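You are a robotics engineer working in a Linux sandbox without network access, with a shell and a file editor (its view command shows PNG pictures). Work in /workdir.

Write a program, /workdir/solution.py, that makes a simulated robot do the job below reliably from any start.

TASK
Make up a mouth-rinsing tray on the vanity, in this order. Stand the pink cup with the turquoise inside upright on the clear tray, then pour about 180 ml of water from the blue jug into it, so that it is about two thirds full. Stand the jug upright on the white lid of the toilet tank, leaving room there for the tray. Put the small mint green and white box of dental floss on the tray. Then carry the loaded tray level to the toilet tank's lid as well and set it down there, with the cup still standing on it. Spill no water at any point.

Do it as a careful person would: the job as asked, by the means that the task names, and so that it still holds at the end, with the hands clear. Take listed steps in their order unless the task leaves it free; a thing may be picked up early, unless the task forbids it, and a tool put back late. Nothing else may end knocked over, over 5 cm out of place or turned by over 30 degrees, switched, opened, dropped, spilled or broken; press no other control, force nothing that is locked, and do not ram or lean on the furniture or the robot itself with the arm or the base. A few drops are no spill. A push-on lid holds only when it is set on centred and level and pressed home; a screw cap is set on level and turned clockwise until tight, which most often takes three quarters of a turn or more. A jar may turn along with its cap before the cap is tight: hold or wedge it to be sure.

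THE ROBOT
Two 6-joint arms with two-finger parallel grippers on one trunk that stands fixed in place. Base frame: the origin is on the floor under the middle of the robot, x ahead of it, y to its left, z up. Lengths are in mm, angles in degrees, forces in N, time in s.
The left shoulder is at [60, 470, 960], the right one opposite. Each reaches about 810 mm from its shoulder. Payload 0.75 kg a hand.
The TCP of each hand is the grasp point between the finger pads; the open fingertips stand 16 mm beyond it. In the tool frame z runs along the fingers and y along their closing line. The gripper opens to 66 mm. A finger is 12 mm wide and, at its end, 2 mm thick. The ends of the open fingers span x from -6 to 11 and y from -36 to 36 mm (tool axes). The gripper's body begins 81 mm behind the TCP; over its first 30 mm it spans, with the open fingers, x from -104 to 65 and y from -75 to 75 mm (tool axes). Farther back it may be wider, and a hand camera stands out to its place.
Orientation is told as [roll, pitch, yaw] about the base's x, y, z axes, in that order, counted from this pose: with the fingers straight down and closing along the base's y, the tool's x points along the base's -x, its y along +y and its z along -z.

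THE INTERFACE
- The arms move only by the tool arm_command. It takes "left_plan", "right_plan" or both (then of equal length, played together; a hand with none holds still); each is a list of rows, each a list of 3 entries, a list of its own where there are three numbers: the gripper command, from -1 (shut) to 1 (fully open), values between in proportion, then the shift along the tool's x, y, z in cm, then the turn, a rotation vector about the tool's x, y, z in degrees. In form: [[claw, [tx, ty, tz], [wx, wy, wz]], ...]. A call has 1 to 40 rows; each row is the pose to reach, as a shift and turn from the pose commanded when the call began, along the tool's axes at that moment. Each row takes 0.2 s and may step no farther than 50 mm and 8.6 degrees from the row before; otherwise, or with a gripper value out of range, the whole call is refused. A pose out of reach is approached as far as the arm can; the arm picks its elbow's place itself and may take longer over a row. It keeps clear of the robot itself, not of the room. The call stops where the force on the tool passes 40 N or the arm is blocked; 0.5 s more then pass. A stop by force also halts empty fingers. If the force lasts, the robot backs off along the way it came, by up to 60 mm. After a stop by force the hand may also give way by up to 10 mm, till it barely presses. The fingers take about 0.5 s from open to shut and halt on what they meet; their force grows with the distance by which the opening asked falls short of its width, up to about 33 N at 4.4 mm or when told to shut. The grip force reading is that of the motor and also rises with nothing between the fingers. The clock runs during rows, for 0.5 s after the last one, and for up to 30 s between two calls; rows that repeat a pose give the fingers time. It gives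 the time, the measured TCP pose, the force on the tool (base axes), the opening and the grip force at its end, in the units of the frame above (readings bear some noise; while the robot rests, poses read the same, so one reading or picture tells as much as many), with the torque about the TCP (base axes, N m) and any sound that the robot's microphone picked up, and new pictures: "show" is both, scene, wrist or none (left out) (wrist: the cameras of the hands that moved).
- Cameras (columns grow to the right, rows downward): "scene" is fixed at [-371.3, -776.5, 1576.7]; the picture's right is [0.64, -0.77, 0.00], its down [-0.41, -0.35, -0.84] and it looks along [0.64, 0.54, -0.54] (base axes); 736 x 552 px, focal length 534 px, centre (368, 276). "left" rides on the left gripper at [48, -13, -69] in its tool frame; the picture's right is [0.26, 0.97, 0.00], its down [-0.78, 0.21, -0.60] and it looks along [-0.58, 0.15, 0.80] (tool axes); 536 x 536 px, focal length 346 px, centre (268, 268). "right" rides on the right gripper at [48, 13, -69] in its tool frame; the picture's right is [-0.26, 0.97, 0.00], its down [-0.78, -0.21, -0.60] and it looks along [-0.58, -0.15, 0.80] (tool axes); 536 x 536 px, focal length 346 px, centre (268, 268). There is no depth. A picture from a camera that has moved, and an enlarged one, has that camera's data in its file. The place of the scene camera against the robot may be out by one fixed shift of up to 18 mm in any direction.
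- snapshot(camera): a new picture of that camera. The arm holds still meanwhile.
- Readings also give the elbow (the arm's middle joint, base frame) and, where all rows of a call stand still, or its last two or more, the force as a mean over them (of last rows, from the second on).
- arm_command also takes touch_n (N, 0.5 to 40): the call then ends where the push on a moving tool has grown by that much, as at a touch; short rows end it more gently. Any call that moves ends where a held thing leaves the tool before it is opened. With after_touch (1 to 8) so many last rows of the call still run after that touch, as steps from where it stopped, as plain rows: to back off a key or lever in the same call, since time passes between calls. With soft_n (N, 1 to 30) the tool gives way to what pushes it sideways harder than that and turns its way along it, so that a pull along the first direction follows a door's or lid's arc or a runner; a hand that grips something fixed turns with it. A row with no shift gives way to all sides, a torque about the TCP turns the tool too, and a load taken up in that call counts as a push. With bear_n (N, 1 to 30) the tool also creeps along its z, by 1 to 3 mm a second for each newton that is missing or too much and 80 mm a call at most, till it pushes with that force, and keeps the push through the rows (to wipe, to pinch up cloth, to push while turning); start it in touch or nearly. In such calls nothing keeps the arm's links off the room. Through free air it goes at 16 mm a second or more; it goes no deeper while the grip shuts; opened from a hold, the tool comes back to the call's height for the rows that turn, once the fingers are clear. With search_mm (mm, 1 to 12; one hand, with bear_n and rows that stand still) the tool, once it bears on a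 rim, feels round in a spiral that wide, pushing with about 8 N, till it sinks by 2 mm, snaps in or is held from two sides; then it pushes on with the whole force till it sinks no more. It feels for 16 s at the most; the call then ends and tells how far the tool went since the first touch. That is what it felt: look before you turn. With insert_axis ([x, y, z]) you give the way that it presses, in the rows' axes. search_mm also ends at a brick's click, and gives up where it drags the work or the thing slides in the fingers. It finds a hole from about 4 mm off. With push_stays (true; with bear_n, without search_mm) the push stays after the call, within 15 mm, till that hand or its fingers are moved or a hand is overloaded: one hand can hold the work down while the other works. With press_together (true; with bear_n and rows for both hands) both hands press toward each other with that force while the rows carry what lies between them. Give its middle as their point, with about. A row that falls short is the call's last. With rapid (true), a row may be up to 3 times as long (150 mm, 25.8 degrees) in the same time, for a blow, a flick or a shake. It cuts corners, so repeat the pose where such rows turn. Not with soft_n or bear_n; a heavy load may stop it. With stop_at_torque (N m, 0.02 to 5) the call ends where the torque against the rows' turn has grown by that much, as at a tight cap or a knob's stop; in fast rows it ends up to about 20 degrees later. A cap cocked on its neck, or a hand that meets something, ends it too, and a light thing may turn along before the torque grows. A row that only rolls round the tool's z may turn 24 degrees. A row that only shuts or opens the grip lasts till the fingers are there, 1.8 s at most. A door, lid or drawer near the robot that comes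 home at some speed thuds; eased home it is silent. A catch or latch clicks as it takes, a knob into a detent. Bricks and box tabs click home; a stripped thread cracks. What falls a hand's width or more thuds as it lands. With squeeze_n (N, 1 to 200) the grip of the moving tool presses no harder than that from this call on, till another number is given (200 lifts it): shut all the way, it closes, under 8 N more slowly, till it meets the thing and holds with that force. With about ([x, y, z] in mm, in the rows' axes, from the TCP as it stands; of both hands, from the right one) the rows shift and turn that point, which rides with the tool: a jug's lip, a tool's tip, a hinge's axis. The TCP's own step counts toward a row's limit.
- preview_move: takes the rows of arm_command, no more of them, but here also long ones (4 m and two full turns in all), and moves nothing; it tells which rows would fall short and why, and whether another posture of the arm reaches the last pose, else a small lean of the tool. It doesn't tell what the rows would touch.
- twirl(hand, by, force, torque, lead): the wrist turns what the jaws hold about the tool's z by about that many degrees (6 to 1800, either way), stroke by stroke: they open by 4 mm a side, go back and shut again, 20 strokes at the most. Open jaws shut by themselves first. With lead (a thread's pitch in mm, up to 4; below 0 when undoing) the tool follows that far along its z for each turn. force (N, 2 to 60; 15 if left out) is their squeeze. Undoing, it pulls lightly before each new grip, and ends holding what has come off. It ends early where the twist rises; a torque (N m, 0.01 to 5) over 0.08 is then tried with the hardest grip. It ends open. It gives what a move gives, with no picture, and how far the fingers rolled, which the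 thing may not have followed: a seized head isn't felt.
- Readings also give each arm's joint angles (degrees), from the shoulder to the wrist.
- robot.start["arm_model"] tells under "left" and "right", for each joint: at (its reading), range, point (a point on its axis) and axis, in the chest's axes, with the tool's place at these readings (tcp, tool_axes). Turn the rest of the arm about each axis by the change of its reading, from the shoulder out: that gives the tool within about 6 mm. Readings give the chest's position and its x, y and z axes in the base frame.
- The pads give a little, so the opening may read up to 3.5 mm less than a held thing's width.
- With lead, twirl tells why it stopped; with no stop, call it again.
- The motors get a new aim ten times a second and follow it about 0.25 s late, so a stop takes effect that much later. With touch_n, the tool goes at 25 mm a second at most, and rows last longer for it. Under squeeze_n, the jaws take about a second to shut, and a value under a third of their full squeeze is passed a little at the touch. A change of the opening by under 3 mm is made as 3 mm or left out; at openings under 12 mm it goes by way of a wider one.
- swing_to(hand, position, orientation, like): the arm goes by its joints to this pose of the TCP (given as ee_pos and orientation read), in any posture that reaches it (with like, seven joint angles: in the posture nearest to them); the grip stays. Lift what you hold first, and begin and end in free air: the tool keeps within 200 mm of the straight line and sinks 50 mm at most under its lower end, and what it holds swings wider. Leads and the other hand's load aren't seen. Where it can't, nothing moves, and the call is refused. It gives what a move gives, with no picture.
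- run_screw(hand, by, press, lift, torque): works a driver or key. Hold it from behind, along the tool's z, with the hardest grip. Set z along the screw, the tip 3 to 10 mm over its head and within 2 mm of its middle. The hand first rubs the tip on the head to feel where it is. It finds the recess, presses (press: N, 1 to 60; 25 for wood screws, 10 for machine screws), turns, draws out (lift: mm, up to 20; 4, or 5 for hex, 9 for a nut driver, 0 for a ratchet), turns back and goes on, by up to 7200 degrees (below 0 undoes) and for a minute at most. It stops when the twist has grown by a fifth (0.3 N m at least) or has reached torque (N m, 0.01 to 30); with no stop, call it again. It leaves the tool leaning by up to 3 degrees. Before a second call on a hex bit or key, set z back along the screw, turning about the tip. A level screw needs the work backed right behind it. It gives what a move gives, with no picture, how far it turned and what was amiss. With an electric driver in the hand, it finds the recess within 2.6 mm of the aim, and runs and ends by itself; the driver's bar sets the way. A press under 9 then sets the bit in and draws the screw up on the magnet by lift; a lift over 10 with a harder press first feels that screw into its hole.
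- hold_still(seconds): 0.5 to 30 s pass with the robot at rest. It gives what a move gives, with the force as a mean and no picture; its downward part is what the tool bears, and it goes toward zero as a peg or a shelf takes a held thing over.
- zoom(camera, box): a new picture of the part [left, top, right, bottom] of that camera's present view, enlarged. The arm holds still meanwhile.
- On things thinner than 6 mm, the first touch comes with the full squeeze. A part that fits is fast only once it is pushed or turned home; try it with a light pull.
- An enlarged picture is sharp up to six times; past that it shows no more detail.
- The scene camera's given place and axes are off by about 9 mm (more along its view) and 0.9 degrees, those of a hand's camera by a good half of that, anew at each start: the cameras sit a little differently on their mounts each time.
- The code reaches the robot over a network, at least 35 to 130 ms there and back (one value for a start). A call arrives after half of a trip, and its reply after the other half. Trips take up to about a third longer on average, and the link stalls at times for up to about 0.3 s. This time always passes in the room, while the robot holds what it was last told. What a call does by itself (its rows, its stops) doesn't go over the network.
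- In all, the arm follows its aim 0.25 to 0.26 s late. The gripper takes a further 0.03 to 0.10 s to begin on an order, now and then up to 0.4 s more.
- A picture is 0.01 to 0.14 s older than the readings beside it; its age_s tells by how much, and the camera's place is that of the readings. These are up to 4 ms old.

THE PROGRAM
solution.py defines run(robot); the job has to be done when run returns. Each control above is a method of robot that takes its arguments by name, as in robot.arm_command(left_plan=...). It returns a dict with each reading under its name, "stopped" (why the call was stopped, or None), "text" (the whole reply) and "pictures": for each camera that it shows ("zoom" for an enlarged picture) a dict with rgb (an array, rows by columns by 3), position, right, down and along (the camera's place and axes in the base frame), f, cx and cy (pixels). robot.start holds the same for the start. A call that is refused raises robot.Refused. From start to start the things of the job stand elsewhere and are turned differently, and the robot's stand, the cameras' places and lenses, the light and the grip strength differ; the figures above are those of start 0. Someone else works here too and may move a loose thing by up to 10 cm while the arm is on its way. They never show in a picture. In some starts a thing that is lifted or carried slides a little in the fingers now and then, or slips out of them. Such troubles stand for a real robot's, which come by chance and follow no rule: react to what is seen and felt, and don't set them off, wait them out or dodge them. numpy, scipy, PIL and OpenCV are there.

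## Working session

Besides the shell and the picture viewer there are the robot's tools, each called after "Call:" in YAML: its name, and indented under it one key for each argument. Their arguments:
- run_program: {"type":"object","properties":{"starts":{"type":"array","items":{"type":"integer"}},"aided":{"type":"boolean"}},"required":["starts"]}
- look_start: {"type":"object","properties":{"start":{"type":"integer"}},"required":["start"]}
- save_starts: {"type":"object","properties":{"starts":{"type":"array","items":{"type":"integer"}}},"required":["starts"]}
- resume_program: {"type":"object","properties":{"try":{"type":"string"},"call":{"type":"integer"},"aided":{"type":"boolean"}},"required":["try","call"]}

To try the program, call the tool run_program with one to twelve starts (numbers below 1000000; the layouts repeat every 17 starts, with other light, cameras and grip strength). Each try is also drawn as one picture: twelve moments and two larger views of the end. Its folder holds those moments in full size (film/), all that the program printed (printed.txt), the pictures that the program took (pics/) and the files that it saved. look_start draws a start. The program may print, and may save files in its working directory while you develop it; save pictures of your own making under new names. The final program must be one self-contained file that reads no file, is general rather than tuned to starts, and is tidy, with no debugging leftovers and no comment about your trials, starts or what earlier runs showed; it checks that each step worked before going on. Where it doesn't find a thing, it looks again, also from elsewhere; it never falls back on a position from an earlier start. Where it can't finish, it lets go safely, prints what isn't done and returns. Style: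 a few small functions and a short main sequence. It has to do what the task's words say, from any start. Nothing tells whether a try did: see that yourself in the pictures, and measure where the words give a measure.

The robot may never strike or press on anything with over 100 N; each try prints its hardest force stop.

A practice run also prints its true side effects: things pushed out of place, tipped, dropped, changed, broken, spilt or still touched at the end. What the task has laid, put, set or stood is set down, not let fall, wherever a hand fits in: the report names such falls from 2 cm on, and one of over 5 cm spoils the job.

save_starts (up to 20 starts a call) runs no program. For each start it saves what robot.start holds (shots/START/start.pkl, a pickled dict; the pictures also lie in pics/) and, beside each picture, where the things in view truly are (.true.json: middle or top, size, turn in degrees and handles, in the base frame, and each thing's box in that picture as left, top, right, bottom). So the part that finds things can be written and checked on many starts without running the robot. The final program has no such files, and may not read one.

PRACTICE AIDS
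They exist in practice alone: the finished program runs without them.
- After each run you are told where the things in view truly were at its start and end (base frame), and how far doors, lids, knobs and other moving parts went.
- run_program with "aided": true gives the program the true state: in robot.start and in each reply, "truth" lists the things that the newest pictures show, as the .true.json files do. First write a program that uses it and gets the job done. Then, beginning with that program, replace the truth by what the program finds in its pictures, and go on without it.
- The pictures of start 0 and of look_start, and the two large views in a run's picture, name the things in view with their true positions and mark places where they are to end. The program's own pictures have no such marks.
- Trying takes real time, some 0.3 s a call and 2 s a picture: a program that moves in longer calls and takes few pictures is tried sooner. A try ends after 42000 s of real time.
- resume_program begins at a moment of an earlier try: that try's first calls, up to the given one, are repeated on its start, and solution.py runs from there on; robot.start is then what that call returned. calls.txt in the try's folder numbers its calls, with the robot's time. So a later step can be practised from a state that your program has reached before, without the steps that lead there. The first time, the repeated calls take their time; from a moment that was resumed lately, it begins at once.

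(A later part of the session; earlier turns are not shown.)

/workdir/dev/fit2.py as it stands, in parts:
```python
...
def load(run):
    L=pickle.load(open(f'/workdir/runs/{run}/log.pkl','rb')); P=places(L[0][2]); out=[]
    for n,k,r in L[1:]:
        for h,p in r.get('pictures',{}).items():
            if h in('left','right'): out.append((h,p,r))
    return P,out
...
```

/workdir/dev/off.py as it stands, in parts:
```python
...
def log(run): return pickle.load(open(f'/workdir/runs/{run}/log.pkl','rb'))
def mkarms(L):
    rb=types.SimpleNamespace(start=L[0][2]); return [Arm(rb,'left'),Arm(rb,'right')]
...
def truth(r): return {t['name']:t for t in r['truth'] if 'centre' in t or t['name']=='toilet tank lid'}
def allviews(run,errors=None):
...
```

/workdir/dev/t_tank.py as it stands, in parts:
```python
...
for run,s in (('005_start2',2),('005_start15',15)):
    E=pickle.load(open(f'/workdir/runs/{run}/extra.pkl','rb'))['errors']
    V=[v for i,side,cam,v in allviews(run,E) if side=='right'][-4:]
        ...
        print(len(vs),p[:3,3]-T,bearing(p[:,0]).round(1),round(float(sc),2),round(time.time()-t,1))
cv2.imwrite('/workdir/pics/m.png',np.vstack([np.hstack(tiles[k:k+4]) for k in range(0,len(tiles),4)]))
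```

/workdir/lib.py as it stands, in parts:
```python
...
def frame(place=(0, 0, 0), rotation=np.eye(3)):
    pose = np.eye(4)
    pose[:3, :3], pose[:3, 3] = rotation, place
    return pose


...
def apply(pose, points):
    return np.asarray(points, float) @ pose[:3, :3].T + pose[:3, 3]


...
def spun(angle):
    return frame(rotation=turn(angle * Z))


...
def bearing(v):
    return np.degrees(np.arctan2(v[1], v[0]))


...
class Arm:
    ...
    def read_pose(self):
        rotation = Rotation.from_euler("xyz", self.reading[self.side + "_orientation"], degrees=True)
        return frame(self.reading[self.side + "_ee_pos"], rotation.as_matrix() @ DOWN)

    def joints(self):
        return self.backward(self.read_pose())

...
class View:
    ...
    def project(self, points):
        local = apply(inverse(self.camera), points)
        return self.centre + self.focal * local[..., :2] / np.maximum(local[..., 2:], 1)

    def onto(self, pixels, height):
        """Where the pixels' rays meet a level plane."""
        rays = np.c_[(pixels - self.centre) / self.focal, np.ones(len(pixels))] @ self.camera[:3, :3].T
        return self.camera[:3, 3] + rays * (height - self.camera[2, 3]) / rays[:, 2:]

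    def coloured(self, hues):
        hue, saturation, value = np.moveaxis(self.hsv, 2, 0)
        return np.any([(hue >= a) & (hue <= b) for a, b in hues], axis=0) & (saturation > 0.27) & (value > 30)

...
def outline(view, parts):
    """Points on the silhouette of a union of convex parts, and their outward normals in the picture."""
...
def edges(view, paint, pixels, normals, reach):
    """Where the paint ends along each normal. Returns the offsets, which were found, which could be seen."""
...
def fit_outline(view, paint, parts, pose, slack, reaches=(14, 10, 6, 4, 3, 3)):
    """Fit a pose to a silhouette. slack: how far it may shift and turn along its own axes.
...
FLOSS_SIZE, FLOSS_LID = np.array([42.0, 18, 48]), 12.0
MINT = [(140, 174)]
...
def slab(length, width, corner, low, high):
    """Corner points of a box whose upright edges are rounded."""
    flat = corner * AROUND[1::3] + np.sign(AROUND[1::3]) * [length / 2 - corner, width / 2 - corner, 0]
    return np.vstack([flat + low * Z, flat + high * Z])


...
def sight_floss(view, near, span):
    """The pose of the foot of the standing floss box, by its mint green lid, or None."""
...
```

```bash
cd /workdir && cat src/g_pour.py src/h_job.py; cat dev/wrap.py dev/off.py dev/drv.py solution.py
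```

```text
# ---------------------------------------------------------------- pouring

DOSE = 180.0        # ml
HEAD = 6.2          # how far the jug is tipped beyond brimming while the water runs


def pouring(cup, towards, lip, angle):
    """The pose of the jug, tipped by angle towards a bearing over the point of its rim at bearing lip.

    As it tips, the lip comes over the cup's middle, as low as the jug's wall allows.
    """
    ahead, slope = np.interp(angle, (0, 20, 35), (-52, -20, 5)), np.radians(np.clip(85 - angle, 8, 50))
    height = (CUP.rim + 5) * np.tan(slope) + 5 / np.cos(slope) + np.interp(angle, (0, 35), (26, 0))
    place = cup[:3, 3] + ahead * heading(towards) + (CUP.height + height) * Z
    return frame(place, turn(towards * Z) @ turn(angle * Y)) @ frame([-JUG.top, 0, -JUG.height]) @ spun(-lip)


def pour_ways(room):
    """Routes of the jug to the cup and through the pour, with the hand across from the lip and the handle aside."""
    steepest = brim_angle(room.water["jug"] + room.water["cup"] - DOSE) + HEAD + 2
    tips = [np.array([pouring(room.at["cup"], towards, 0, angle) for angle in (0, 20, 40, 58, steepest)])
            for towards in range(-180, 180, 15)]

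    def ways(start, grip):
        for lip in bearing(grip[:3, 3]) + np.array([160, 180, 200]):
            if abs(wrapped(lip)) > 45:
                for poses, rise in itertools.product(tips @ spun(-lip), (50, 115)):
                    yield [upright(start, VANITY_TOP + rise), upright(poses[0], VANITY_TOP + rise), *poses]
    return ways


def watch_pour(room, towards, lip):
    """Bring the left camera to where it sees jug and cup, out of the pour's way, and find the cup from there."""
    left, right, cup = room.left, room.right, room.at["cup"]
    jugs = [pouring(cup, towards, lip, angle) for angle in (0, 20, 45, 60, 80)]
    room.reserved = np.vstack([arm_points(right, jug @ right.hold.grip) for jug in jugs]
                              + [apply(jug, JUG_LOAD.points) for jug in jugs])
    points = np.vstack([apply(cup, CUP.points), apply(jugs[2], JUG.points)])
    views = survey(left, room, points, 1, (42, 50), (270, 320), towards + np.array([-90, -75, -60, -45, 45, 60, 75, 90]))
    room.reserved = np.zeros((0, 3))
    seen = sight("cup", views, cup, 20)
    if seen is None or apart(seen, cup) > 15:
        raise Trouble("the cup is not where it was seen")
    room.note("cup", seen)


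def pour(room, towards, lip):
    """Pour what the cup lacks in one brisk go: a weak stream would cling to the jug and run down its wall."""
    def jug(angle):
        return pouring(room.at["cup"], towards, lip, angle)

    def tip(*angles):
        carry(right, *map(jug, angles), step=12)

    right, lack = room.right, DOSE - room.water["cup"]
    first, last = brim_angle(room.water["jug"]), brim_angle(room.water["jug"] - lack) + HEAD
    angles = np.unique([0, 10, 20, *(first - np.array([24, 18, 12, 6]))])
    try:
        for stage in (angles[:1], angles[1:-3], angles[-3:-1], angles[-1:], angles[-1:]):
            tip(*stage)
            seen = refit(right, room.left.look(), JUG)
        if not seen:
            raise Trouble("the jug's lip cannot be told")
        tip(angles[-1])
        right.settle(1.0)
        print('pour', room.water, first, last)
        rows = [first, first + 7, *np.linspace(first + 9, last, round(lack / 17)), *np.arange(last - 8, first - 14, -8)]
        room.water["cup"] = None
        right.follow([right.joints_for(jug(angle) @ right.hold.grip) for angle in rows])
    finally:
        tip(*angles[angles < tilt(carried_pose(right)) + 1][::-1])
# ---------------------------------------------------------------- the steps of the job

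def stands_on(room, name, base, half):
    """Whether a thing was last seen standing within half (x, y) of the middle of another."""
    return name in room.at and base in room.at and (abs((inverse(room.at[base]) @ room.at[name])[:2, 3]) < half).all()


def tray_places(room, places, turns):
    """Poses on the tray's floor, in a frame with y away from the wall that the right hand will take."""
    tray = room.at["tray"]
    tray = tray if tray[:3, 1] @ (tray[:3, 3] - room.right.shoulder) > 0 else tray @ spun(180)
    return [tray @ frame([x, y, TRAY_FLOOR]) @ spun(angle) for x, y in places for angle in turns]


def tank_places(room, xs, y, turns):
    return [room.at["tank"] @ frame([x, y, 0]) @ spun(angle) for x in xs for angle in turns]


def set_on_tray(room, load, places):
    """Stand a thing on the tray with the left hand. places() tells where, by the tray's newest pose."""
    take(room.left, room, load, ways_to(places()))
    find(room.right, room, "tray")
    park(room.right, room)
    put(room.left, room, route_for(room.left, room, ways_to(places())))
    find(room.left, room, load.name)


def stand_cup(room):
    set_on_tray(room, CUP_LOAD, lambda: tray_places(room, [(35, 7)], range(0, 360, 20)))


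def add_floss(room):
    set_on_tray(room, FLOSS_LOAD, lambda: tray_places(room, [(-62, 0)], (90, 270, 70, 110, 250, 290)))


def ways_to_tank(room):
    return ways_to(tank_places(room, (-10, -30), -160, range(0, 360, 15)), (60, 115))


def fetch_jug(room):
    """Stand the jug where the right hand has room to take it."""
    spots = [room.at["tank"] @ frame([x, y, VANITY_TOP - TANK_TOP]) @ spun(angle)
             for x in range(-260, -139, 30) for y in (420, 450, 480) for angle in range(90, 201, 20)]
    ways = ways_to([spot for spot in spots if apart(spot, frame(room.right.shoulder)) < 660])
    arm = room.right if plan(room.right, room, JUG_LOAD, ways) else room.left
    take(arm, room, JUG_LOAD, ways)
    put(arm, room, route_for(arm, room, ways))


def fill_cup(room):
    def ways(start, grip):
        stows = [route[-1] @ grip for route in ways_to_tank(room)(start, grip)]
        return pour_ways(room)(start, grip) if right.leeway(np.array(stows)).max() > 3 else []

    right = room.right
    if not right.hold:
        room.water["jug"] = water_in(find(right, room, "jug"), JUG, room.at["jug"])
        if room.water["jug"] is None:
            raise Trouble("no water is to be seen in the jug")
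        if not plan(right, room, JUG_LOAD, ways):
            return fetch_jug(room)
        take(right, room, JUG_LOAD, ways)
    park(room.left, room)
    route = route_for(right, room, pour_ways(room))
    carry(right, *route[1:4])
    towards = bearing(route[-1][:, 2])
    lip, before = towards - bearing(route[3][:, 0]), room.water["cup"]
    watch_pour(room, towards, lip)
    pour(room, towards, lip)
    gauge_cup(room)
    room.water["jug"] -= room.water["cup"] - before


def gauge_cup(room):
    water = water_in([room.left.look()], CUP, room.at["cup"])
    if water is None:
        water = water_in(find(room.left, room, "cup"), CUP, room.at["cup"])
    if water is None:
        raise Trouble("no water is to be seen in the cup")
    print('water', water)
    room.water["cup"] = water


def stow_jug(room):
    take(room.right, room, JUG_LOAD, ways_to_tank(room))
    park(room.left, room)
    put(room.right, room, route_for(room.right, room, ways_to_tank(room)))
    find(room.right, room, "jug")


def carry_tray(room):
    left, right = room.left, room.right
    ways = ways_to(tank_places(room, (-10, -28), 50, (90, 270)), (35,))
    views = find(right, room, "tray")
    if (cup := sight("cup", views, room.at["cup"], 120)) is not None:
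        room.note("cup", cup)
    take(right, room, TRAY_LOAD, ways)
    for _ in range(2):
        views = survey(left, room, apply(carried_pose(right) @ right.hold.parts["cup"], CUP.points), 1, (30, 45), (260,))
        refit(right, views[0], CUP)
        carry(right, upright(carried_pose(right), VANITY_TOP + 35), step=6)
    park(left, room)
    put(right, room, route_for(right, room, ways))
    for name in ("cup", "floss"):
        find(right, room, name)


STEPS = [       # each step, what is amiss while it is not done, and how that is told
    (get_bearings, "the things are not all found", lambda room: room.surveyed),
    (stand_cup, "the cup is not on the tray", lambda room: stands_on(room, "cup", "tray", (60, 22))),
    (fill_cup, "the cup is not filled", lambda room: (room.water["cup"] or 0) > DOSE - 25),
    (stow_jug, "the jug is not on the tank", lambda room: stands_on(room, "jug", "tank", (60, 200))),
    (add_floss, "the floss is not on the tray", lambda room: stands_on(room, "floss", "tray", (88, 42))),
    (carry_tray, "the tray is not on the tank", lambda room: stands_on(room, "tray", "tank", (50, 150))),
]


def undone(room):
    return [(step, lack) for step, lack, is_done in STEPS if not is_done(room)]


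def let_go(arm, room):
    """Stand what the hand still holds where it was taken from, and leave the hand open."""
    if arm.hold and holds(arm):
        put(arm, room, route_for(arm, room, ways_to([arm.hold.origin])))
    elif arm.hold:
        release(arm, room)
    elif arm.opening < OPEN:
        draw_back(arm, arm.opening)


def recover(room):
    """After a trouble: empty the hands, and look anew at the things."""
    room.reserved = np.zeros((0, 3))
    for arm in (room.right, room.left):
        let_go(arm, room)
    if room.surveyed:
        for name in ("tray", "cup", "floss", "jug"):
            find(room.left if name in ("cup", "floss") and room.at[name][1, 3] > -150 else room.right, room, name)
        if room.water["cup"] is None:
            gauge_cup(room)


def attempt(robot, action, *arguments):
    """Do an action and tell whether it went through."""
    try:
        action(*arguments)
    except (Trouble, robot.Refused) as trouble:
        print(f"Trouble: {trouble}")
        return False
    return True


def run(robot):
    room = Room(robot)
    for _ in range(len(STEPS) + 6):
        if undone(room) and not attempt(robot, undone(room)[0][0], room):
            attempt(robot, recover, room)
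    for arm in (room.left, room.right):
        attempt(robot, let_go, arm, room)
        attempt(robot, park, arm, room)
    lacks = [lack for _, lack in undone(room)]
    print(f"Not done: {'; '.join(lacks)}." if lacks else f"Done, with {room.water['cup']:.0f} ml in the cup.")
import sys,os,glob,pickle,time,traceback,builtins
sys.path[:0]=['/workdir','/workdir/dev']
import importlib.util,shutil
from rec import *
NAMES={'cup':'rinsing cup','jug':'bath jug','tray':'clear tray','floss':'dental floss box','tank':'toilet tank lid'}
def main(robot,hook=None):
    shutil.copy('/workdir/lib.py','lib.py'); sys.path.insert(0,os.getcwd())
    import lib
    rb=Rec(robot); out=open('notes.txt','w',buffering=1); t0=time.time()
    def say(*a,**k): builtins.print(f"[{rb.n()} {rb.last['clock']:.0f}s]",*a,file=out)
    lib.print=say
    start=int(os.getcwd().split('start')[-1].split('_')[0])
    def true_pose(name):
        for n,k,r in rb.log[::-1][:8]:
            for t in r.get('truth',[]):
                if t['name']==NAMES[name] and ('centre' in t or name=='tank'):
                    c=np.array([*t['centre'][:2],t['foot_top_z'][0]]) if 'centre' in t else np.array(t['top'])
                    if name=='jug': c=c-21*lib.heading(t['yaw'])
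                    return c,t['yaw'],t.get('tilt')
    note=lib.Room.note
    def noted(room,name,pose):
        note(room,name,pose); t=true_pose(name)
        say('note',name,pose[:3,3],round(lib.bearing(pose[:,0])),'' if t is None else f"err {pose[:3,3]-t[0]} yaw {lib.wrapped(lib.bearing(pose[:,0])-t[1]+90*(name=='tank')*-1,360 if name=='jug' else 180):.0f} tilt {t[2]}")
    lib.Room.note=noted
    attempt=lib.attempt; rooms=[]
    def tried(robot_,action,*a):
        room=a[-1]
        if len(a)==1:
            for x in(room.left,room.right): x.robot=None
            pickle.dump(room,open(f"/workdir/dev/state/ck_{start}_{rb.last['clock']:.1f}.pkl",'wb'))
            for x in(room.left,room.right): x.robot=rb
        rb.extra['errors']=[room.left.errors,room.right.errors]
        say('STEP',action.__name__,f'real {time.time()-t0:.0f}s')
        return attempt(robot_,action,*a)
    lib.attempt=tried
    if robot.start['clock']>0:
        room=pickle.load(open(f"/workdir/dev/state/ck_{start}_{robot.start['clock']:.1f}.pkl",'rb'))
        for x in(room.left,room.right): x.robot=rb
        R=lib.Room; lib.Room=lambda r:room
    if hook: hook(lib,rb,say)
    try: lib.run(rb)
    except Exception: say(traceback.format_exc()); raise
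    finally:
        rb.save(); out.close(); L=open('notes.txt').read().splitlines(); print('\n'.join(l for l in L if 'Trouble' in l or 'one' in l.split(']')[-1][:9]))
import sys,pickle,time,types; sys.path.insert(0,'/workdir')
import lib; from lib import *
np.set_printoptions(linewidth=200,suppress=True,precision=2)
def log(run): return pickle.load(open(f'/workdir/runs/{run}/log.pkl','rb'))
def mkarms(L):
    rb=types.SimpleNamespace(start=L[0][2]); return [Arm(rb,'left'),Arm(rb,'right')]
def mkview(arm,r):
    arm.reading=r; return View(r['pictures'][arm.side],arm.pose()@arm.lens(),arm.joints())
def truth(r): return {t['name']:t for t in r['truth'] if 'centre' in t or t['name']=='toilet tank lid'}
def allviews(run,errors=None):
    L=log(run); arms=dict(zip(('left','right'),mkarms(L)))
    if errors is not None: arms['left'].errors,arms['right'].errors=errors
    for i,(n,k,r) in enumerate(L):
        if 'left_orientation' in r:
            for a in arms.values(): a.reading=r
        for cam,p in r.get('pictures',{}).items():
            side=k['camera'] if cam=='zoom' else cam
            if side in arms: a=arms[side]; yield i,side,cam,View(p,a.pose()@a.lens(),a.joints())
import sys,os,pickle,time
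sys.path[:0]=['/workdir','/workdir/dev']
from lib import *
from rec import *
def start_no(): return int(os.getcwd().split('start')[-1].split('_')[0])
def calibrated(rb):
    room=Room(rb); left,right=arms=[room.left,room.right]
    T=alltruth(start_no()%17)
    for n in('cup','jug','tray','floss'): room.at[n]=T[n]
    f=f'/workdir/dev/state/err{start_no()}.pkl'
    if os.path.exists(f):
        left.errors,right.errors=pickle.load(open(f,'rb'))
    else:
        pts=np.vstack([apply(T[k.name],np.vstack(k.parts)[::9]) for k in(CUP,JUG)])
        views={}
        for a,o in((left,right),(right,left)):
            park(o,room); views[a.side]=survey(a,room,pts)
        print('misfit',calibrate(arms,views))
        pickle.dump([a.errors for a in arms],open(f,'wb'))
    rb.extra['errors']=[a.errors for a in arms]
    return left,right,room
def alltruth(i):
    L=pickle.load(open('/workdir/dev/layouts.pkl','rb'))[i]; T={}
    for n,(x,y,yaw) in L.items():
        T[n]=frame([x,y,720 if n=='tank' else 780],turn(yaw*Z))
    T['jug']=T['jug']@frame([-21,0,0])
    return T
def tpose(t):
    c=np.array([*t['centre'][:2],t['foot_top_z'][0]])
    if t['name']=='bath jug': c=c-21*heading(t['yaw'])
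    return frame(c,turn(t['yaw']*Z))
def show(p): return f"{p[:3,3].round(1)} tilt {tilt(p):.1f} to {bearing(p[:,2]):.0f} yaw {bearing(p[:,0]):.0f}"
def tshow(r,name):
    for t in r.get('truth',[]):
        if t['name']==name and 'centre' in t: return {k:v for k,v in t.items() if k not in('box','name','size')}
def ckpt(rb,room,name,**k):
    for a in(room.left,room.right): a.robot=None
    pickle.dump((room,k),open(f'/workdir/dev/state/{start_no()}_{name}.pkl','wb'))
    for a in(room.left,room.right): a.robot=rb
    print('CKPT',name,'call',rb.n())
def restore(rb,name):
    room,k=pickle.load(open(f'/workdir/dev/state/{start_no()}_{name}.pkl','rb'))
    for a in(room.left,room.right): a.robot=rb
    return room,k
def vpts(v): return np.vstack([ring(r,z)[::6] for r,z in zip(np.linspace(v.foot,v.rim,4),np.linspace(0,v.height,4))])
def zoomat(rb,v,side,p,half):
    px=np.clip(v.project(p),half,535-half); return rb.zoom(camera=side,box=[int(px[0]-half),int(px[1]-half),int(px[0]+half),int(px[1]+half)])
import sys
sys.path[:0]=['/workdir/dev']
import wrap
def run(robot): wrap.main(robot)
```

```bash
cd /workdir && cat dev/rec.py; ls runs/015_start2 | head -30; ls runs/015_start2/pics | head -80; sed -n 1,120p runs/015_start2/notes.txt
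```

```text
import pickle,sys,numpy as np
np.set_printoptions(linewidth=200,suppress=True,precision=1)
class Rec:
    def __init__(s,robot):
        s.r=robot; s.start=robot.start; s.Refused=robot.Refused; s.log=[('start',{},robot.start)]; s.last=robot.start; s.extra={}
    def __getattr__(s,name):
        def f(**k):
            if name=='arm_command' and 'show' not in k: pass
            r=getattr(s.r,name)(**k); s.log.append((name,k,r))
            if r.get('stopped'): print('STOP',r['stopped'])
            if 'clock' in r: s.last=r
            return r
        return f
    def n(s): return len(s.log)-1
    def save(s): pickle.dump(s.log,open('log.pkl','wb')); pickle.dump(s.extra,open('extra.pkl','wb'))
def truth(r): return {t['name']:t for t in r['truth'] if 'centre' in t or t['name']=='toilet tank lid'}
__pycache__
calls.txt
extra.pkl
film
film.png
lib.py
log.pkl
notes.txt
pics
printed.txt
solution.py
000_left.json
000_left.png
000_right.json
000_right.png
000_scene.json
000_scene.png
001_left.json
001_left.png
002_right.json
002_right.png
006_left.json
006_left.png
008_left.json
008_left.png
011_left.json
011_left.png
014_left.json
014_left.png
018_left.json
018_left.png
021_left.json
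021_left.png
027_right.json
027_right.png
030_right.json
030_right.png
032_right.json
032_right.png
035_right.json
035_right.png
039_right.json
039_right.png
042_right.json
042_right.png
045_right.json
045_right.png
047_right.json
047_right.png
051_right.json
051_right.png
054_right.json
054_right.png
058_right.json
058_right.png
062_left.json
062_left.png
066_left.json
066_left.png
068_left.json
068_left.png
071_left.json
071_left.png
075_left.json
075_left.png
078_left.json
078_left.png
080_left.json
080_left.png
082_left.json
082_left.png
083_right.json
083_right.png
086_left.json
086_left.png
088_left.json
088_left.png
091_left.json
091_left.png
093_left.json
093_left.png
096_left.json
096_left.png
098_left.json
098_left.png
103_right.json
103_right.png
105_right.json
105_right.png
108_right.json
108_right.png
[0 0s] note tank [ 690. -480.  720.] 0 err [14. 13.  0.] yaw 0 tilt None
[0 0s] STEP get_bearings real 0s
[2 0s] note cup [257.3 171.  780. ] 0 err [-13.7   2.    0. ] yaw -48 tilt 0
[2 0s] note jug [502.2 -29.8 780. ] 0 err [-12.1   3.7   0. ] yaw -77 tilt 0
[31 84s] misfit 2.0954279995461325
[31 84s] note cup [271.8 170.3 780. ] 0 err [0.8 1.3 0. ] yaw -48 tilt 0
[31 84s] note jug [516.9 -31.1 780. ] 80 err [2.6 2.3 0. ] yaw 3 tilt 0
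[38 111s] tank score 0.64217603
[38 111s] note tank [ 677.2 -497.3  720. ] -1 err [ 1.2 -4.3  0. ] yaw -1 tilt None
[43 126s] tray score 0.25799063
[43 126s] tray score 0.25102225
[43 126s] note tray [291.4 -45.7 780. ] 12 err [1.4 1.3 0. ] yaw -0 tilt 0
[61 178s] Trouble: the left arm was stopped: out of reach
[61 178s] STEP recover real 253s
[61 178s] STEP get_bearings real 253s
[63 178s] note cup [272.  169.5 780. ] 0 err [1.  0.5 0. ] yaw -48 tilt 0
[89 244s] misfit 2.3072444378596195
[89 244s] note cup [271.2 171.1 780. ] 0 err [0.2 2.1 0. ] yaw -48 tilt 0
[89 244s] note jug [515.9 -30.3 780. ] 80 err [1.6 3.2 0. ] yaw 3 tilt 0
[96 272s] tank score 0.5196212
[96 272s] note tank [ 677.2 -497.3  720. ] 0 err [ 1.2 -4.3  0. ] yaw 0 tilt None
[101 291s] tray score 0.32226953
[101 291s] tray score 0.37674597
[101 291s] note tray [290.2 -46.  780. ] 11 err [0.2 1.  0. ] yaw -1 tilt 0
[120 347s] Trouble: the left arm was stopped: out of reach
[120 347s] STEP recover real 489s
[120 347s] STEP get_bearings real 489s
[122 347s] note cup [272.  170.4 780. ] 0 err [1.  1.4 0. ] yaw -48 tilt 0
[149 424s] misfit 2.07314632145339
[149 424s] note cup [271.2 170.6 780. ] 0 err [0.2 1.6 0. ] yaw -48 tilt 0
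[149 424s] note jug [516.1 -30.7 780. ] 80 err [1.8 2.7 0. ] yaw 3 tilt 0
[156 450s] tank score 0.6844381
[156 450s] note tank [ 674.7 -497.3  720. ] 0 err [-1.3 -4.3  0. ] yaw 0 tilt None
[161 466s] tray score 0.33041903
[161 466s] tray score 0.3774915
[161 466s] note tray [290.2 -46.  780. ] 12 err [0.2 1.  0. ] yaw -0 tilt 0
[167 486s] note floss [264.7 296.6 780. ] -45 err [1.7 1.6 0. ] yaw 0 tilt 0
[186 535s] Trouble: the left arm was stopped: out of reach
[186 535s] STEP recover real 764s
[186 535s] STEP get_bearings real 764s
[188 535s] note cup [271.2 169.6 780. ] 0 err [0.2 0.6 0. ] yaw -48 tilt 0
[214 613s] misfit 1.8790594658184452
[214 613s] note cup [271.6 170.3 780. ] 0 err [0.6 1.3 0. ] yaw -48 tilt 0
[214 613s] note jug [516.2 -31.6 780. ] 80 err [1.9 1.8 0. ] yaw 3 tilt 0
[221 639s] tank score 0.68956155
[221 639s] note tank [ 677.2 -497.3  720. ] 0 err [ 1.2 -4.3  0. ] yaw 0 tilt None
[226 656s] tray score 0.33794242
[226 656s] tray score 0.37761265
[226 656s] note tray [291.2 -46.6 780. ] 12 err [1.2 0.4 0. ] yaw -0 tilt 0
[252 736s] note floss [263.4 296.8 780. ] -43 err [0.4 1.8 0. ] yaw 2 tilt 0
[271 788s] Trouble: the left arm was stopped: out of reach
[271 788s] STEP recover real 1117s
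[271 788s] STEP get_bearings real 1117s
[273 788s] note cup [272.  171.8 780. ] 0 err [1.  2.8 0. ] yaw -48 tilt 0
[300 863s] misfit 2.31582061696223
[300 863s] note cup [271.  170.9 780. ] 0 err [-0.   1.9  0. ] yaw -48 tilt 0
[300 863s] note jug [515.7 -30.3 780. ] 80 err [1.5 3.1 0. ] yaw 3 tilt 0
[307 890s] tank score 0.6797482
[307 890s] note tank [ 677.2 -497.3  720. ] 0 err [ 1.2 -4.3  0. ] yaw 0 tilt None
[312 906s] tray score 0.3207519
[312 906s] tray score 0.36172092
[312 906s] note tray [290.7 -46.3 780. ] 12 err [0.7 0.7 0. ] yaw -0 tilt 0
[339 991s] note floss [263.  296.9 780. ] -43 err [0.  1.9 0. ] yaw 2 tilt 0
[358 1043s] Trouble: the left arm was stopped: out of reach
[358 1043s] STEP recover real 1503s
[358 1043s] STEP get_bearings real 1503s
[360 1043s] note cup [271.5 171.6 780. ] 0 err [0.5 2.6 0. ] yaw -48 tilt 0
[387 1119s] misfit 2.4806466701597465
[387 1119s] note cup [272. 171. 780.] 0 err [1. 2. 0.] yaw -48 tilt 0
[387 1119s] note jug [517.1 -30.  780. ] 80 err [2.8 3.5 0. ] yaw 3 tilt 0
[394 1146s] tank score 0.6721434
[394 1146s] note tank [ 674.7 -497.3  720. ] 0 err [-1.3 -4.3  0. ] yaw 0 tilt None
[399 1163s] tray score 0.32948306
[399 1163s] tray score 0.37550676
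[399 1163s] note tray [291.2 -44.9 780. ] 12 err [1.2 2.1 0. ] yaw -0 tilt 0
[426 1247s] note floss [264.  296.9 780. ] -43 err [1.  1.9 0. ] yaw 2 tilt 0
[445 1299s] Trouble: the left arm was stopped: out of reach
[445 1299s] STEP recover real 1865s
[445 1299s] STEP get_bearings real 1865s
[447 1299s] note cup [272.3 172.2 780. ] 0 err [1.3 3.2 0. ] yaw -48 tilt 0
[474 1375s] misfit 2.4557598492158585
[474 1375s] note cup [271.4 170.9 780. ] 0 err [0.4 1.9 0. ] yaw -48 tilt 0
[474 1375s] note jug [516.3 -30.5 780. ] 80 err [2. 3. 0.] yaw 3 tilt 0
[481 1401s] tank score 0.6760696
[481 1401s] note tank [ 677.2 -497.3  720. ] 0 err [ 1.2 -4.3  0. ] yaw 0 tilt None
[486 1418s] tray score 0.32998708
[486 1418s] tray score 0.36713365
[486 1418s] note tray [290.2 -46.  780. ] 12 err [0.2 1.  0. ] yaw -0 tilt 0
[513 1502s] note floss [263.6 296.7 780. ] -43 err [0.6 1.7 0. ] yaw 2 tilt 0
[532 1554s] Trouble: the left arm was stopped: out of reach
[532 1554s] STEP recover real 2203s
[532 1554s] STEP get_bearings real 2203s
[534 1554s] note cup [272.  170.6 780. ] 0 err [1.  1.6 0. ] yaw -48 tilt 0
[561 1631s] misfit 2.3360009792328715
[561 1631s] note cup [271.9 170.4 780. ] 0 err [0.9 1.4 0. ] yaw -48 tilt 0
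[561 1631s] note jug [517.  -30.5 780. ] 80 err [2.7 3.  0. ] yaw 3 tilt 0
[568 1657s] tank score 0.6709109
[568 1657s] note tank [ 677.2 -497.3  720. ] 0 err [ 1.2 -4.3  0. ] yaw 0 tilt None
[573 1674s] tray score 0.32102817
[573 1674s] tray score 0.38492814
[573 1674s] note tray [291.8 -45.7 780. ] 12 err [1.8 1.3 0. ] yaw -0 tilt 0
[600 1757s] note floss [263.8 296.7 780. ] -43 err [0.8 1.7 0. ] yaw 2 tilt 0
[619 1810s] Trouble: the left arm was stopped: out of reach
[619 1810s] STEP recover real 2556s
[619 1810s] STEP get_bearings real 2556s
[621 1810s] note cup [272.3 171.6 780. ] 0 err [1.3 2.6 0. ] yaw -48 tilt 0
[648 1886s] misfit 2.1194749198988987
[648 1886s] note cup [271.7 170.8 780. ] 0 err [0.7 1.8 0. ] yaw -48 tilt 0
[648 1886s] note jug [516.9 -30.4 780. ] 80 err [2.6 3.1 0. ] yaw 3 tilt 0
[655 1914s] tank score 0.6705394
[655 1914s] note tank [ 674.7 -497.3  720. ] 1 err [-1.3 -4.3  0. ] yaw 1 tilt None
[660 1930s] tray score 0.33958593
[660 1930s] tray score 0.38131326
[660 1930s] note tray [290.6 -45.9 780. ] 12 err [0.6 1.1 0. ] yaw -0 tilt 0
[687 2015s] note floss [263.6 297.  780. ] -43 err [0.6 2.  0. ] yaw 2 tilt 0
[707 2074s] Trouble: the left arm was stopped: out of reach
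[707 2074s] STEP recover real 2915s
[707 2074s] STEP get_bearings real 2915s
[709 2074s] note cup [272.3 169.3 780. ] 0 err [1.3 0.3 0. ] yaw -48 tilt 0
[709 2074s] note jug [519.5 -34.  780. ] 0 err [ 5.2 -0.5  0. ] yaw -77 tilt 0
```

```bash
cd /workdir && cat > dev/t_floss.py <<'E'
from off import *
import lib
run='015_start2'
L=log(run); ex=pickle.load(open(f'/workdir/runs/{run}/extra.pkl','rb'))
ims=[]
for i,side,cam,v in allviews(run,ex['errors']):
    if side=='left' and (44<=i<=61 or 102<=i<=120):
        T=truth(L[i][2]); 
        near=frame([263,295,780])
        p=sight_floss(v,near,170)
        m=v.coloured(MINT)
        print(i,'cam',v.camera[:3,3],'px',v.project(np.array([263,295,822.])),m.sum(),None if p is None else (p[:3,3],bearing(p[:,0])))
        im=v.rgb.clip(0,255).astype(np.uint8).copy(); cv2.putText(im,str(i),(10,40),0,1.2,(255,0,0),2); ims.append(im)
while len(ims)%4: ims.append(0*ims[0])
M=np.vstack([np.hstack(ims[k:k+4]) for k in range(0,len(ims),4)])
cv2.imwrite('/workdir/pics/m.png',cv2.resize(M[...,::-1],None,fx=.7,fy=.7,interpolation=cv2.INTER_AREA))
E
cd dev && python3 t_floss.py
```

```text
46 cam [ 268.36  252.16 1045.24] px [444.64 114.52] 2939 (array([264.55, 296.81, 779.96]), np.float64(135.4846071322058))
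49 cam [ 199.93  258.8  1021.63] px [191.18 311.27] 2034 None
51 cam [ 470.6   102.17 1021.31] px [-714.21  958.26] 0 None
53 cam [ 477.94   31.33 1045.23] px [-427.63  508.16] 0 None
56 cam [ 528.74   60.06 1046.44] px [606.94 635.4 ] 0 None
58 cam [ 399.14  322.07 1023.13] px [299.77  -1.29] 1563 None
60 cam [ 241.51  476.19 1019.8 ] px [362.52 222.69] 1155 None
105 cam [ 271.97  254.33 1044.22] px [435.93 108.63] 2918 None
108 cam [ 203.48  259.83 1019.52] px [198.2  309.35] 2102 None
110 cam [ 475.81  105.36 1017.29] px [-695.99  970.01] 0 None
112 cam [ 435.13   61.33 1017.06] px [-9828.87 -2766.08] 782 None
115 cam [ 534.17   64.72 1039.48] px [429.96 687.78] 0 None
117 cam [ 401.96  325.37 1019.92] px [360.04  12.61] 2011 None
119 cam [ 242.66  480.11 1020.42] px [366.72 230.96] 1129 None
```

View /workdir/pics/m.png

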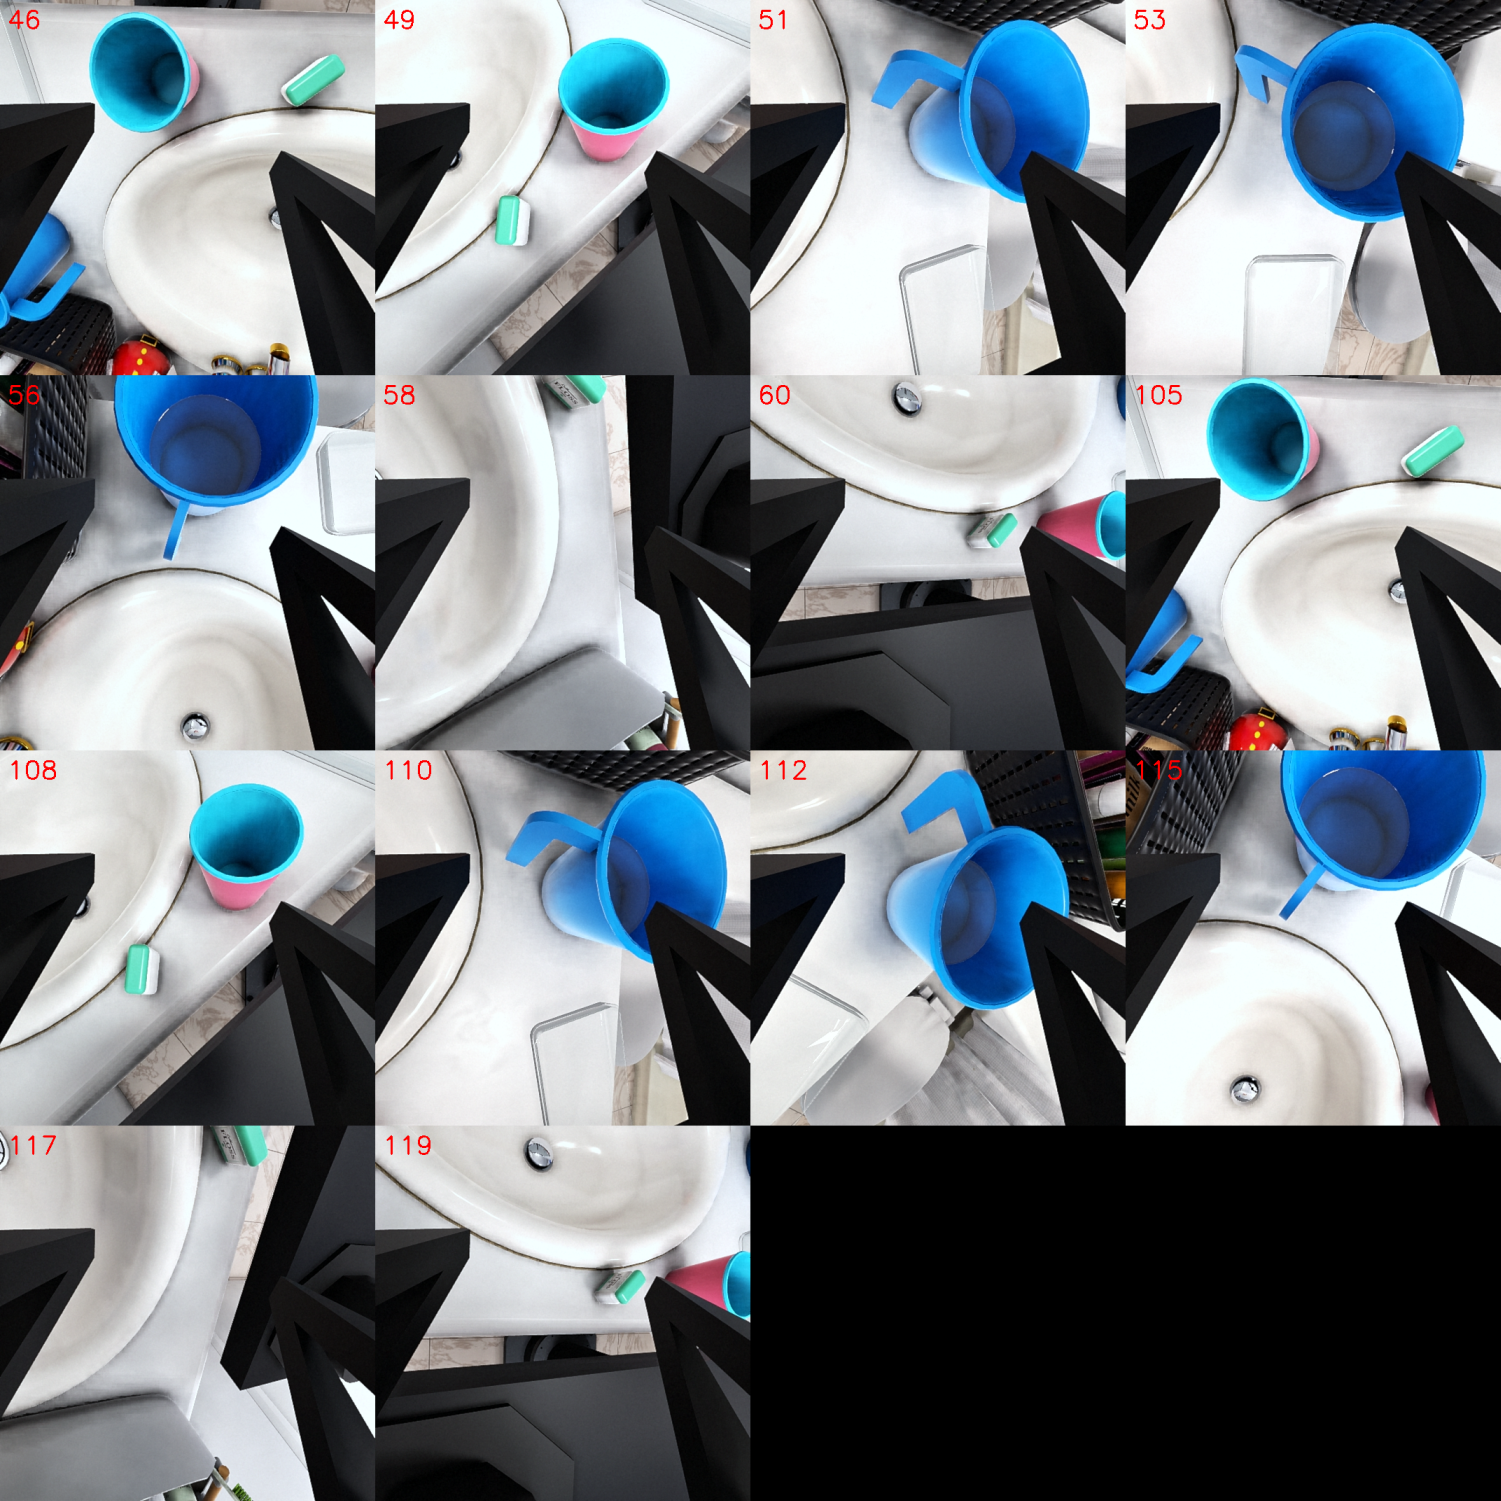

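```bash
cd /workdir && cat > dev/t_floss2.py <<'E'
from off import *
import lib
run='015_start2'
L=log(run); ex=pickle.load(open(f'/workdir/runs/{run}/extra.pkl','rb'))
ims=[]
print(truth(L[46][2]).get('dental floss box'))
lid = [np.vstack([slab(*FLOSS_SIZE[:2], 4, FLOSS_SIZE[2] - FLOSS_LID, FLOSS_SIZE[2] - 2.5),
                      slab(*FLOSS_SIZE[:2] - 4, 3, FLOSS_SIZE[2], FLOSS_SIZE[2])])]
for i,side,cam,v in allviews(run,ex['errors']):
    if side=='left' and i in(46,49,60,105,108,119,117,58):
        near=frame([263,295,780])@spun(-45)
        paint = np.maximum(v.rgb[..., 1] - v.rgb[..., 0], 0)
        pose, _, share = fit_outline(v, paint, lid, near, (8, 8, 0.3, 0.1, 0.1, 20), (8, 6, 4, 3, 3))
        pts=v.onto(np.argwhere(v.coloured(MINT))[:,::-1],824)[:,:2]; pts=pts[np.linalg.norm(pts-near[:2,3],axis=1)<50]
        print(i,share,pose[:3,3],np.sqrt(np.linalg.eigvalsh(np.cov(pts.T))))
        c=v.project(apply(pose,[0,0,30.])).clip(60,475).astype(int); k=4
        im=cv2.resize(v.rgb.clip(0,255).astype(np.uint8)[c[1]-60:c[1]+60,c[0]-60:c[0]+60],None,fx=k,fy=k,interpolation=cv2.INTER_CUBIC)
        P,_=outline(v,[apply(pose,lid[0])])
        for p in (v.project(P)-c+60+.5)*k: cv2.circle(im,tuple(p.astype(int)),2,(255,0,0),-1)
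        for p in (v.project(apply(pose,slab(42,18,4,0,0)))-c+60+.5)*k: cv2.circle(im,tuple(p.astype(int)),1,(0,0,255),-1)
        ims.append(im)
while len(ims)%4: ims.append(0*ims[0])
M=np.vstack([np.hstack(ims[k:k+4]) for k in range(0,len(ims),4)])
cv2.imwrite('/workdir/pics/m.png',M[...,::-1])
E
cd dev && python3 t_floss2.py
```

```text
{'name': 'dental floss box', 'centre': [263.0, 295.0, 798.0], 'size': [42.0, 18.0, 36.0], 'yaw': 135.0, 'tilt': 0, 'foot_top_z': [780.0, 816.0]}
46 0.46296296296296297 [264.15 296.28 779.95] [ 5.03 11.65]
49 0.40816326530612246 [262.44 295.9  779.97] [ 5.28 11.62]
58 0.72 [263.22 294.56 780.  ] [ 5.16 12.07]
60 0.4864864864864865 [264.52 293.46 779.99] [ 6.02 12.56]
105 0.5 [264.55 296.89 779.96] [ 4.98 11.65]
108 0.42857142857142855 [262.68 295.9  779.97] [ 5.24 11.53]
117 0.5588235294117647 [262.89 294.51 780.  ] [ 6.46 11.45]
119 0.4864864864864865 [264.17 293.18 779.99] [ 6.03 12.53]
```

View /workdir/pics/m.png

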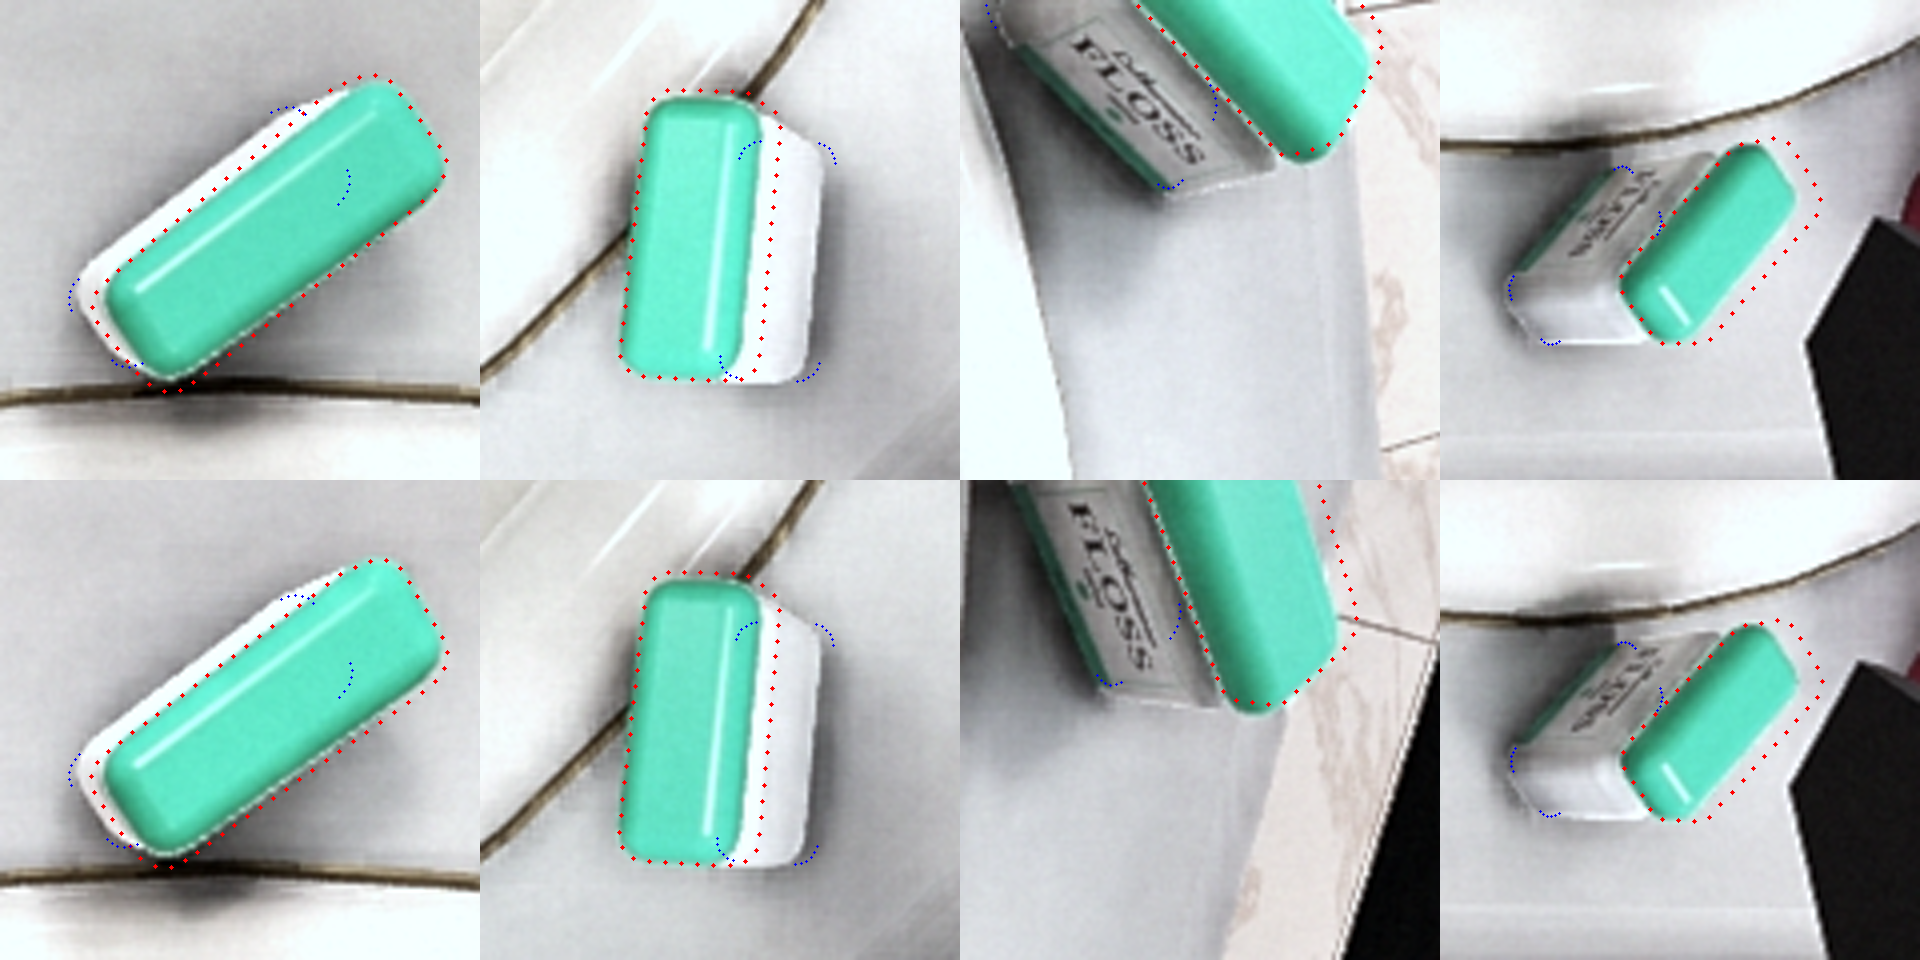

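```bash
cd /workdir && cat > dev/t_floss3.py <<'E'
from off import *
import lib
from scipy.optimize import minimize
run='015_start2'
L=log(run); ex=pickle.load(open(f'/workdir/runs/{run}/extra.pkl','rb'))
V=[v for i,side,cam,v in allviews(run,ex['errors']) if side=='left' and i in(46,49,60,105,108,119,117,58)]
def lidm(l,w,lo,hi,r):
    return [np.vstack([slab(l-2*r*(1-np.cos(a)),w-2*r*(1-np.cos(a)),r*np.cos(a)+.01,lo+r*(1-np.sin(a)),hi-r*(1-np.sin(a))) for a in np.radians([0,30,60,90])])]
def res(x,n=0):
    R=[]
    for k,v in enumerate(V):
        paint = np.maximum(v.rgb[..., 1] - v.rgb[..., 0], 0)
        pose,_,share=fit_outline(v,paint,lidm(*x),frame([263,295,780])@spun(-45),(8, 8, 0.3, 0.1, 0.1, 20), (8, 6, 4, 3, 3))
        P,N=outline(v,[apply(pose,lidm(*x)[0])]); at,f,s=edges(v,paint,v.project(P),N,4)
        R.append((share,np.sqrt(np.mean(at[f]**2)),*(pose[:2,3]-[263,295]),bearing(pose[:,0])))
    return np.array(R)
r=minimize(lambda x:res(x)[:,1].mean(),[42,18,36,48,5],method='Nelder-Mead',options=dict(maxfev=150,initial_simplex=np.array([42,18,36,48,5])+np.vstack([np.zeros(5),-np.eye(5)*1.5])))
print(r.x); print(res(r.x))
for x in ([42,18,35,47,5],[42,18,36,47,4.5],[42,18,34,46,4.5],[42,18,35,46,5]): print(x,res(x).mean(0))
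E
cd dev && time python3 t_floss3.py; grep -h -A12 -i floss ../shots/2/*.true.json | head -40
```

```text
[41.38 17.45 36.1  47.88  5.27]
[[  0.96   0.13   0.33   2.06 -44.67]
 [  1.     0.17  -0.     1.99 -45.03]
 [  1.     0.21   0.97   2.05 -43.72]
 [  1.     0.29   0.91   2.56 -45.27]
 [  0.98   0.14   0.35   2.21 -44.75]
 [  1.     0.15   0.2    2.03 -44.81]
 [  1.     0.33   0.71   2.   -44.  ]
 [  1.     0.28   0.6    2.34 -45.07]]
[42, 18, 35, 47, 5] [  0.9    0.61   0.64   1.71 -44.95]
[42, 18, 36, 47, 4.5] [  0.84   0.7    0.73   1.74 -44.81]
[42, 18, 34, 46, 4.5] [  0.77   0.85   0.53   1.42 -44.94]
[42, 18, 35, 46, 5] [  1.     0.36   0.48   1.84 -44.67]
real	0m7.596s
user	0m7.645s
sys	0m0.201s
grep: ../shots/2/*.true.json: No such file or directory
```

```bash
cd /workdir && cat > dev/t_stop.py <<'E'
from off import *
L=log('015_start2')
a=mkarms(L)[0]
for i in (58,59,60,61,119,120):
    n,k,r=L[i]; a.reading=r
    print(i,n,len(k.get('left_plan',[])),a.joints(),a.read_pose()[:3,3],a.read_pose()[:3,2],apply(a.read_pose(),[0,0,-200]))
    if 'reach' in r['text']: print(r['text'][:900])
E
cd dev && python3 t_stop.py; cat study5.py
```

```text
import sys; sys.path[:0]=['/workdir/dev']
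from drv import *
import types,itertools,dataclasses
np.set_printoptions(linewidth=220,suppress=True,precision=0)
END=dataclasses.replace(FLOSS_LOAD,grips=list(wall_grips(32*Z,0,(0,15,30,45),0)),opening=58)
def mk(i):
    st=pickle.load(open(f'/workdir/shots/{i}/start.pkl','rb'))
    room=Room(types.SimpleNamespace(start=st)); T=alltruth(i)
    for n in('tray','floss','jug','cup'): room.note(n,T[n])
    room.note('tank',frame(T['tank'][:3,3])); room.water['jug']=330
    return room
def tell(arm,room,load,ways,tag=''):
    t=time.time(); f=plan(arm,room,load,ways)
    if not f: return f'{tag} NONE',None
    g,r=f
    return f"{tag} p{180-tilt(g):.0f} c{comfort(arm,room,load,g,in_steps(r)):.0f} t{time.time()-t:.0f}",f
def one(i):
    room=mk(i); left,right=room.left,room.right; out=[str(i)]
    s,f=tell(left,room,CUP_LOAD,ways_to(tray_places(room,[(35,7)],range(0,360,20))),'cup'); out.append(s); room.note('cup',f[1][-1])
    pw,tw=pour_ways(room),ways_to_tank(room)
    def ways(start,grip):
        stows=[route[-1]@grip for route in tw(start,grip)]
        return pw(start,grip) if right.leeway(np.array(stows)).max()>3 else []
    s,f=tell(right,room,JUG_LOAD,ways,'jug'); out.append(s)
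    if f:
        right.hold=Hold(JUG_LOAD,f[0],0,{}); right.goal=right.joints_for(f[1][3]@f[0]); del room.at['jug'],room.at['handle']
        s,f=tell(right,room,JUG_LOAD,tw,'stow'); out.append(s); right.hold=None
    room.note('jug',f[1][-1] if f else tank_places(room,(-10,),-160,(90,))[0])
    s,f=tell(left,room,FLOSS_LOAD,ways_to(tray_places(room,[(-62,0)],(90,270,70,110,250,290))),'floss'); out.append(s); room.note('floss',f[1][-1])
    s,f=tell(right,room,TRAY_LOAD,ways_to(tank_places(room,(-10,-28),50,(90,270)),(35,)),f'tray'); out.append(s+('' if not f else f" {(inverse(room.at['tank'])@f[1][-1])[0,3]:.0f} {bearing(f[1][-1][:,0]):.0f} g{f[0][:2,3]} lee {right.leeway(f[1]@f[0])} hb {bearing(room.at['jug'][:,0]):.0f}"))
    return ' | '.join(out)
if __name__=='__main__':
    from multiprocessing import Pool
    for r in Pool(2).imap(one,range(17)): print(r)Traceback (most recent call last):
  File "/workdir/dev/t_stop.py", line 6, in <module>
    print(i,n,len(k.get('left_plan',[])),a.joints(),a.read_pose()[:3,3],a.read_pose()[:3,2],apply(a.read_pose(),[0,0,-200]))
                                         ~~~~~~~~^^
  File "/workdir/lib.py", line 182, in joints
    return self.backward(self.read_pose())
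                         ~~~~~~~~~~~~~~^^
  File "/workdir/lib.py", line 178, in read_pose
    rotation = Rotation.from_euler("xyz", self.reading[self.side + "_orientation"], degrees=True)
                                          ~~~~~~~~~~~~^^^^^^^^^^^^^^^^^^^^^^^^^^^^
KeyError: 'left_orientation'
```

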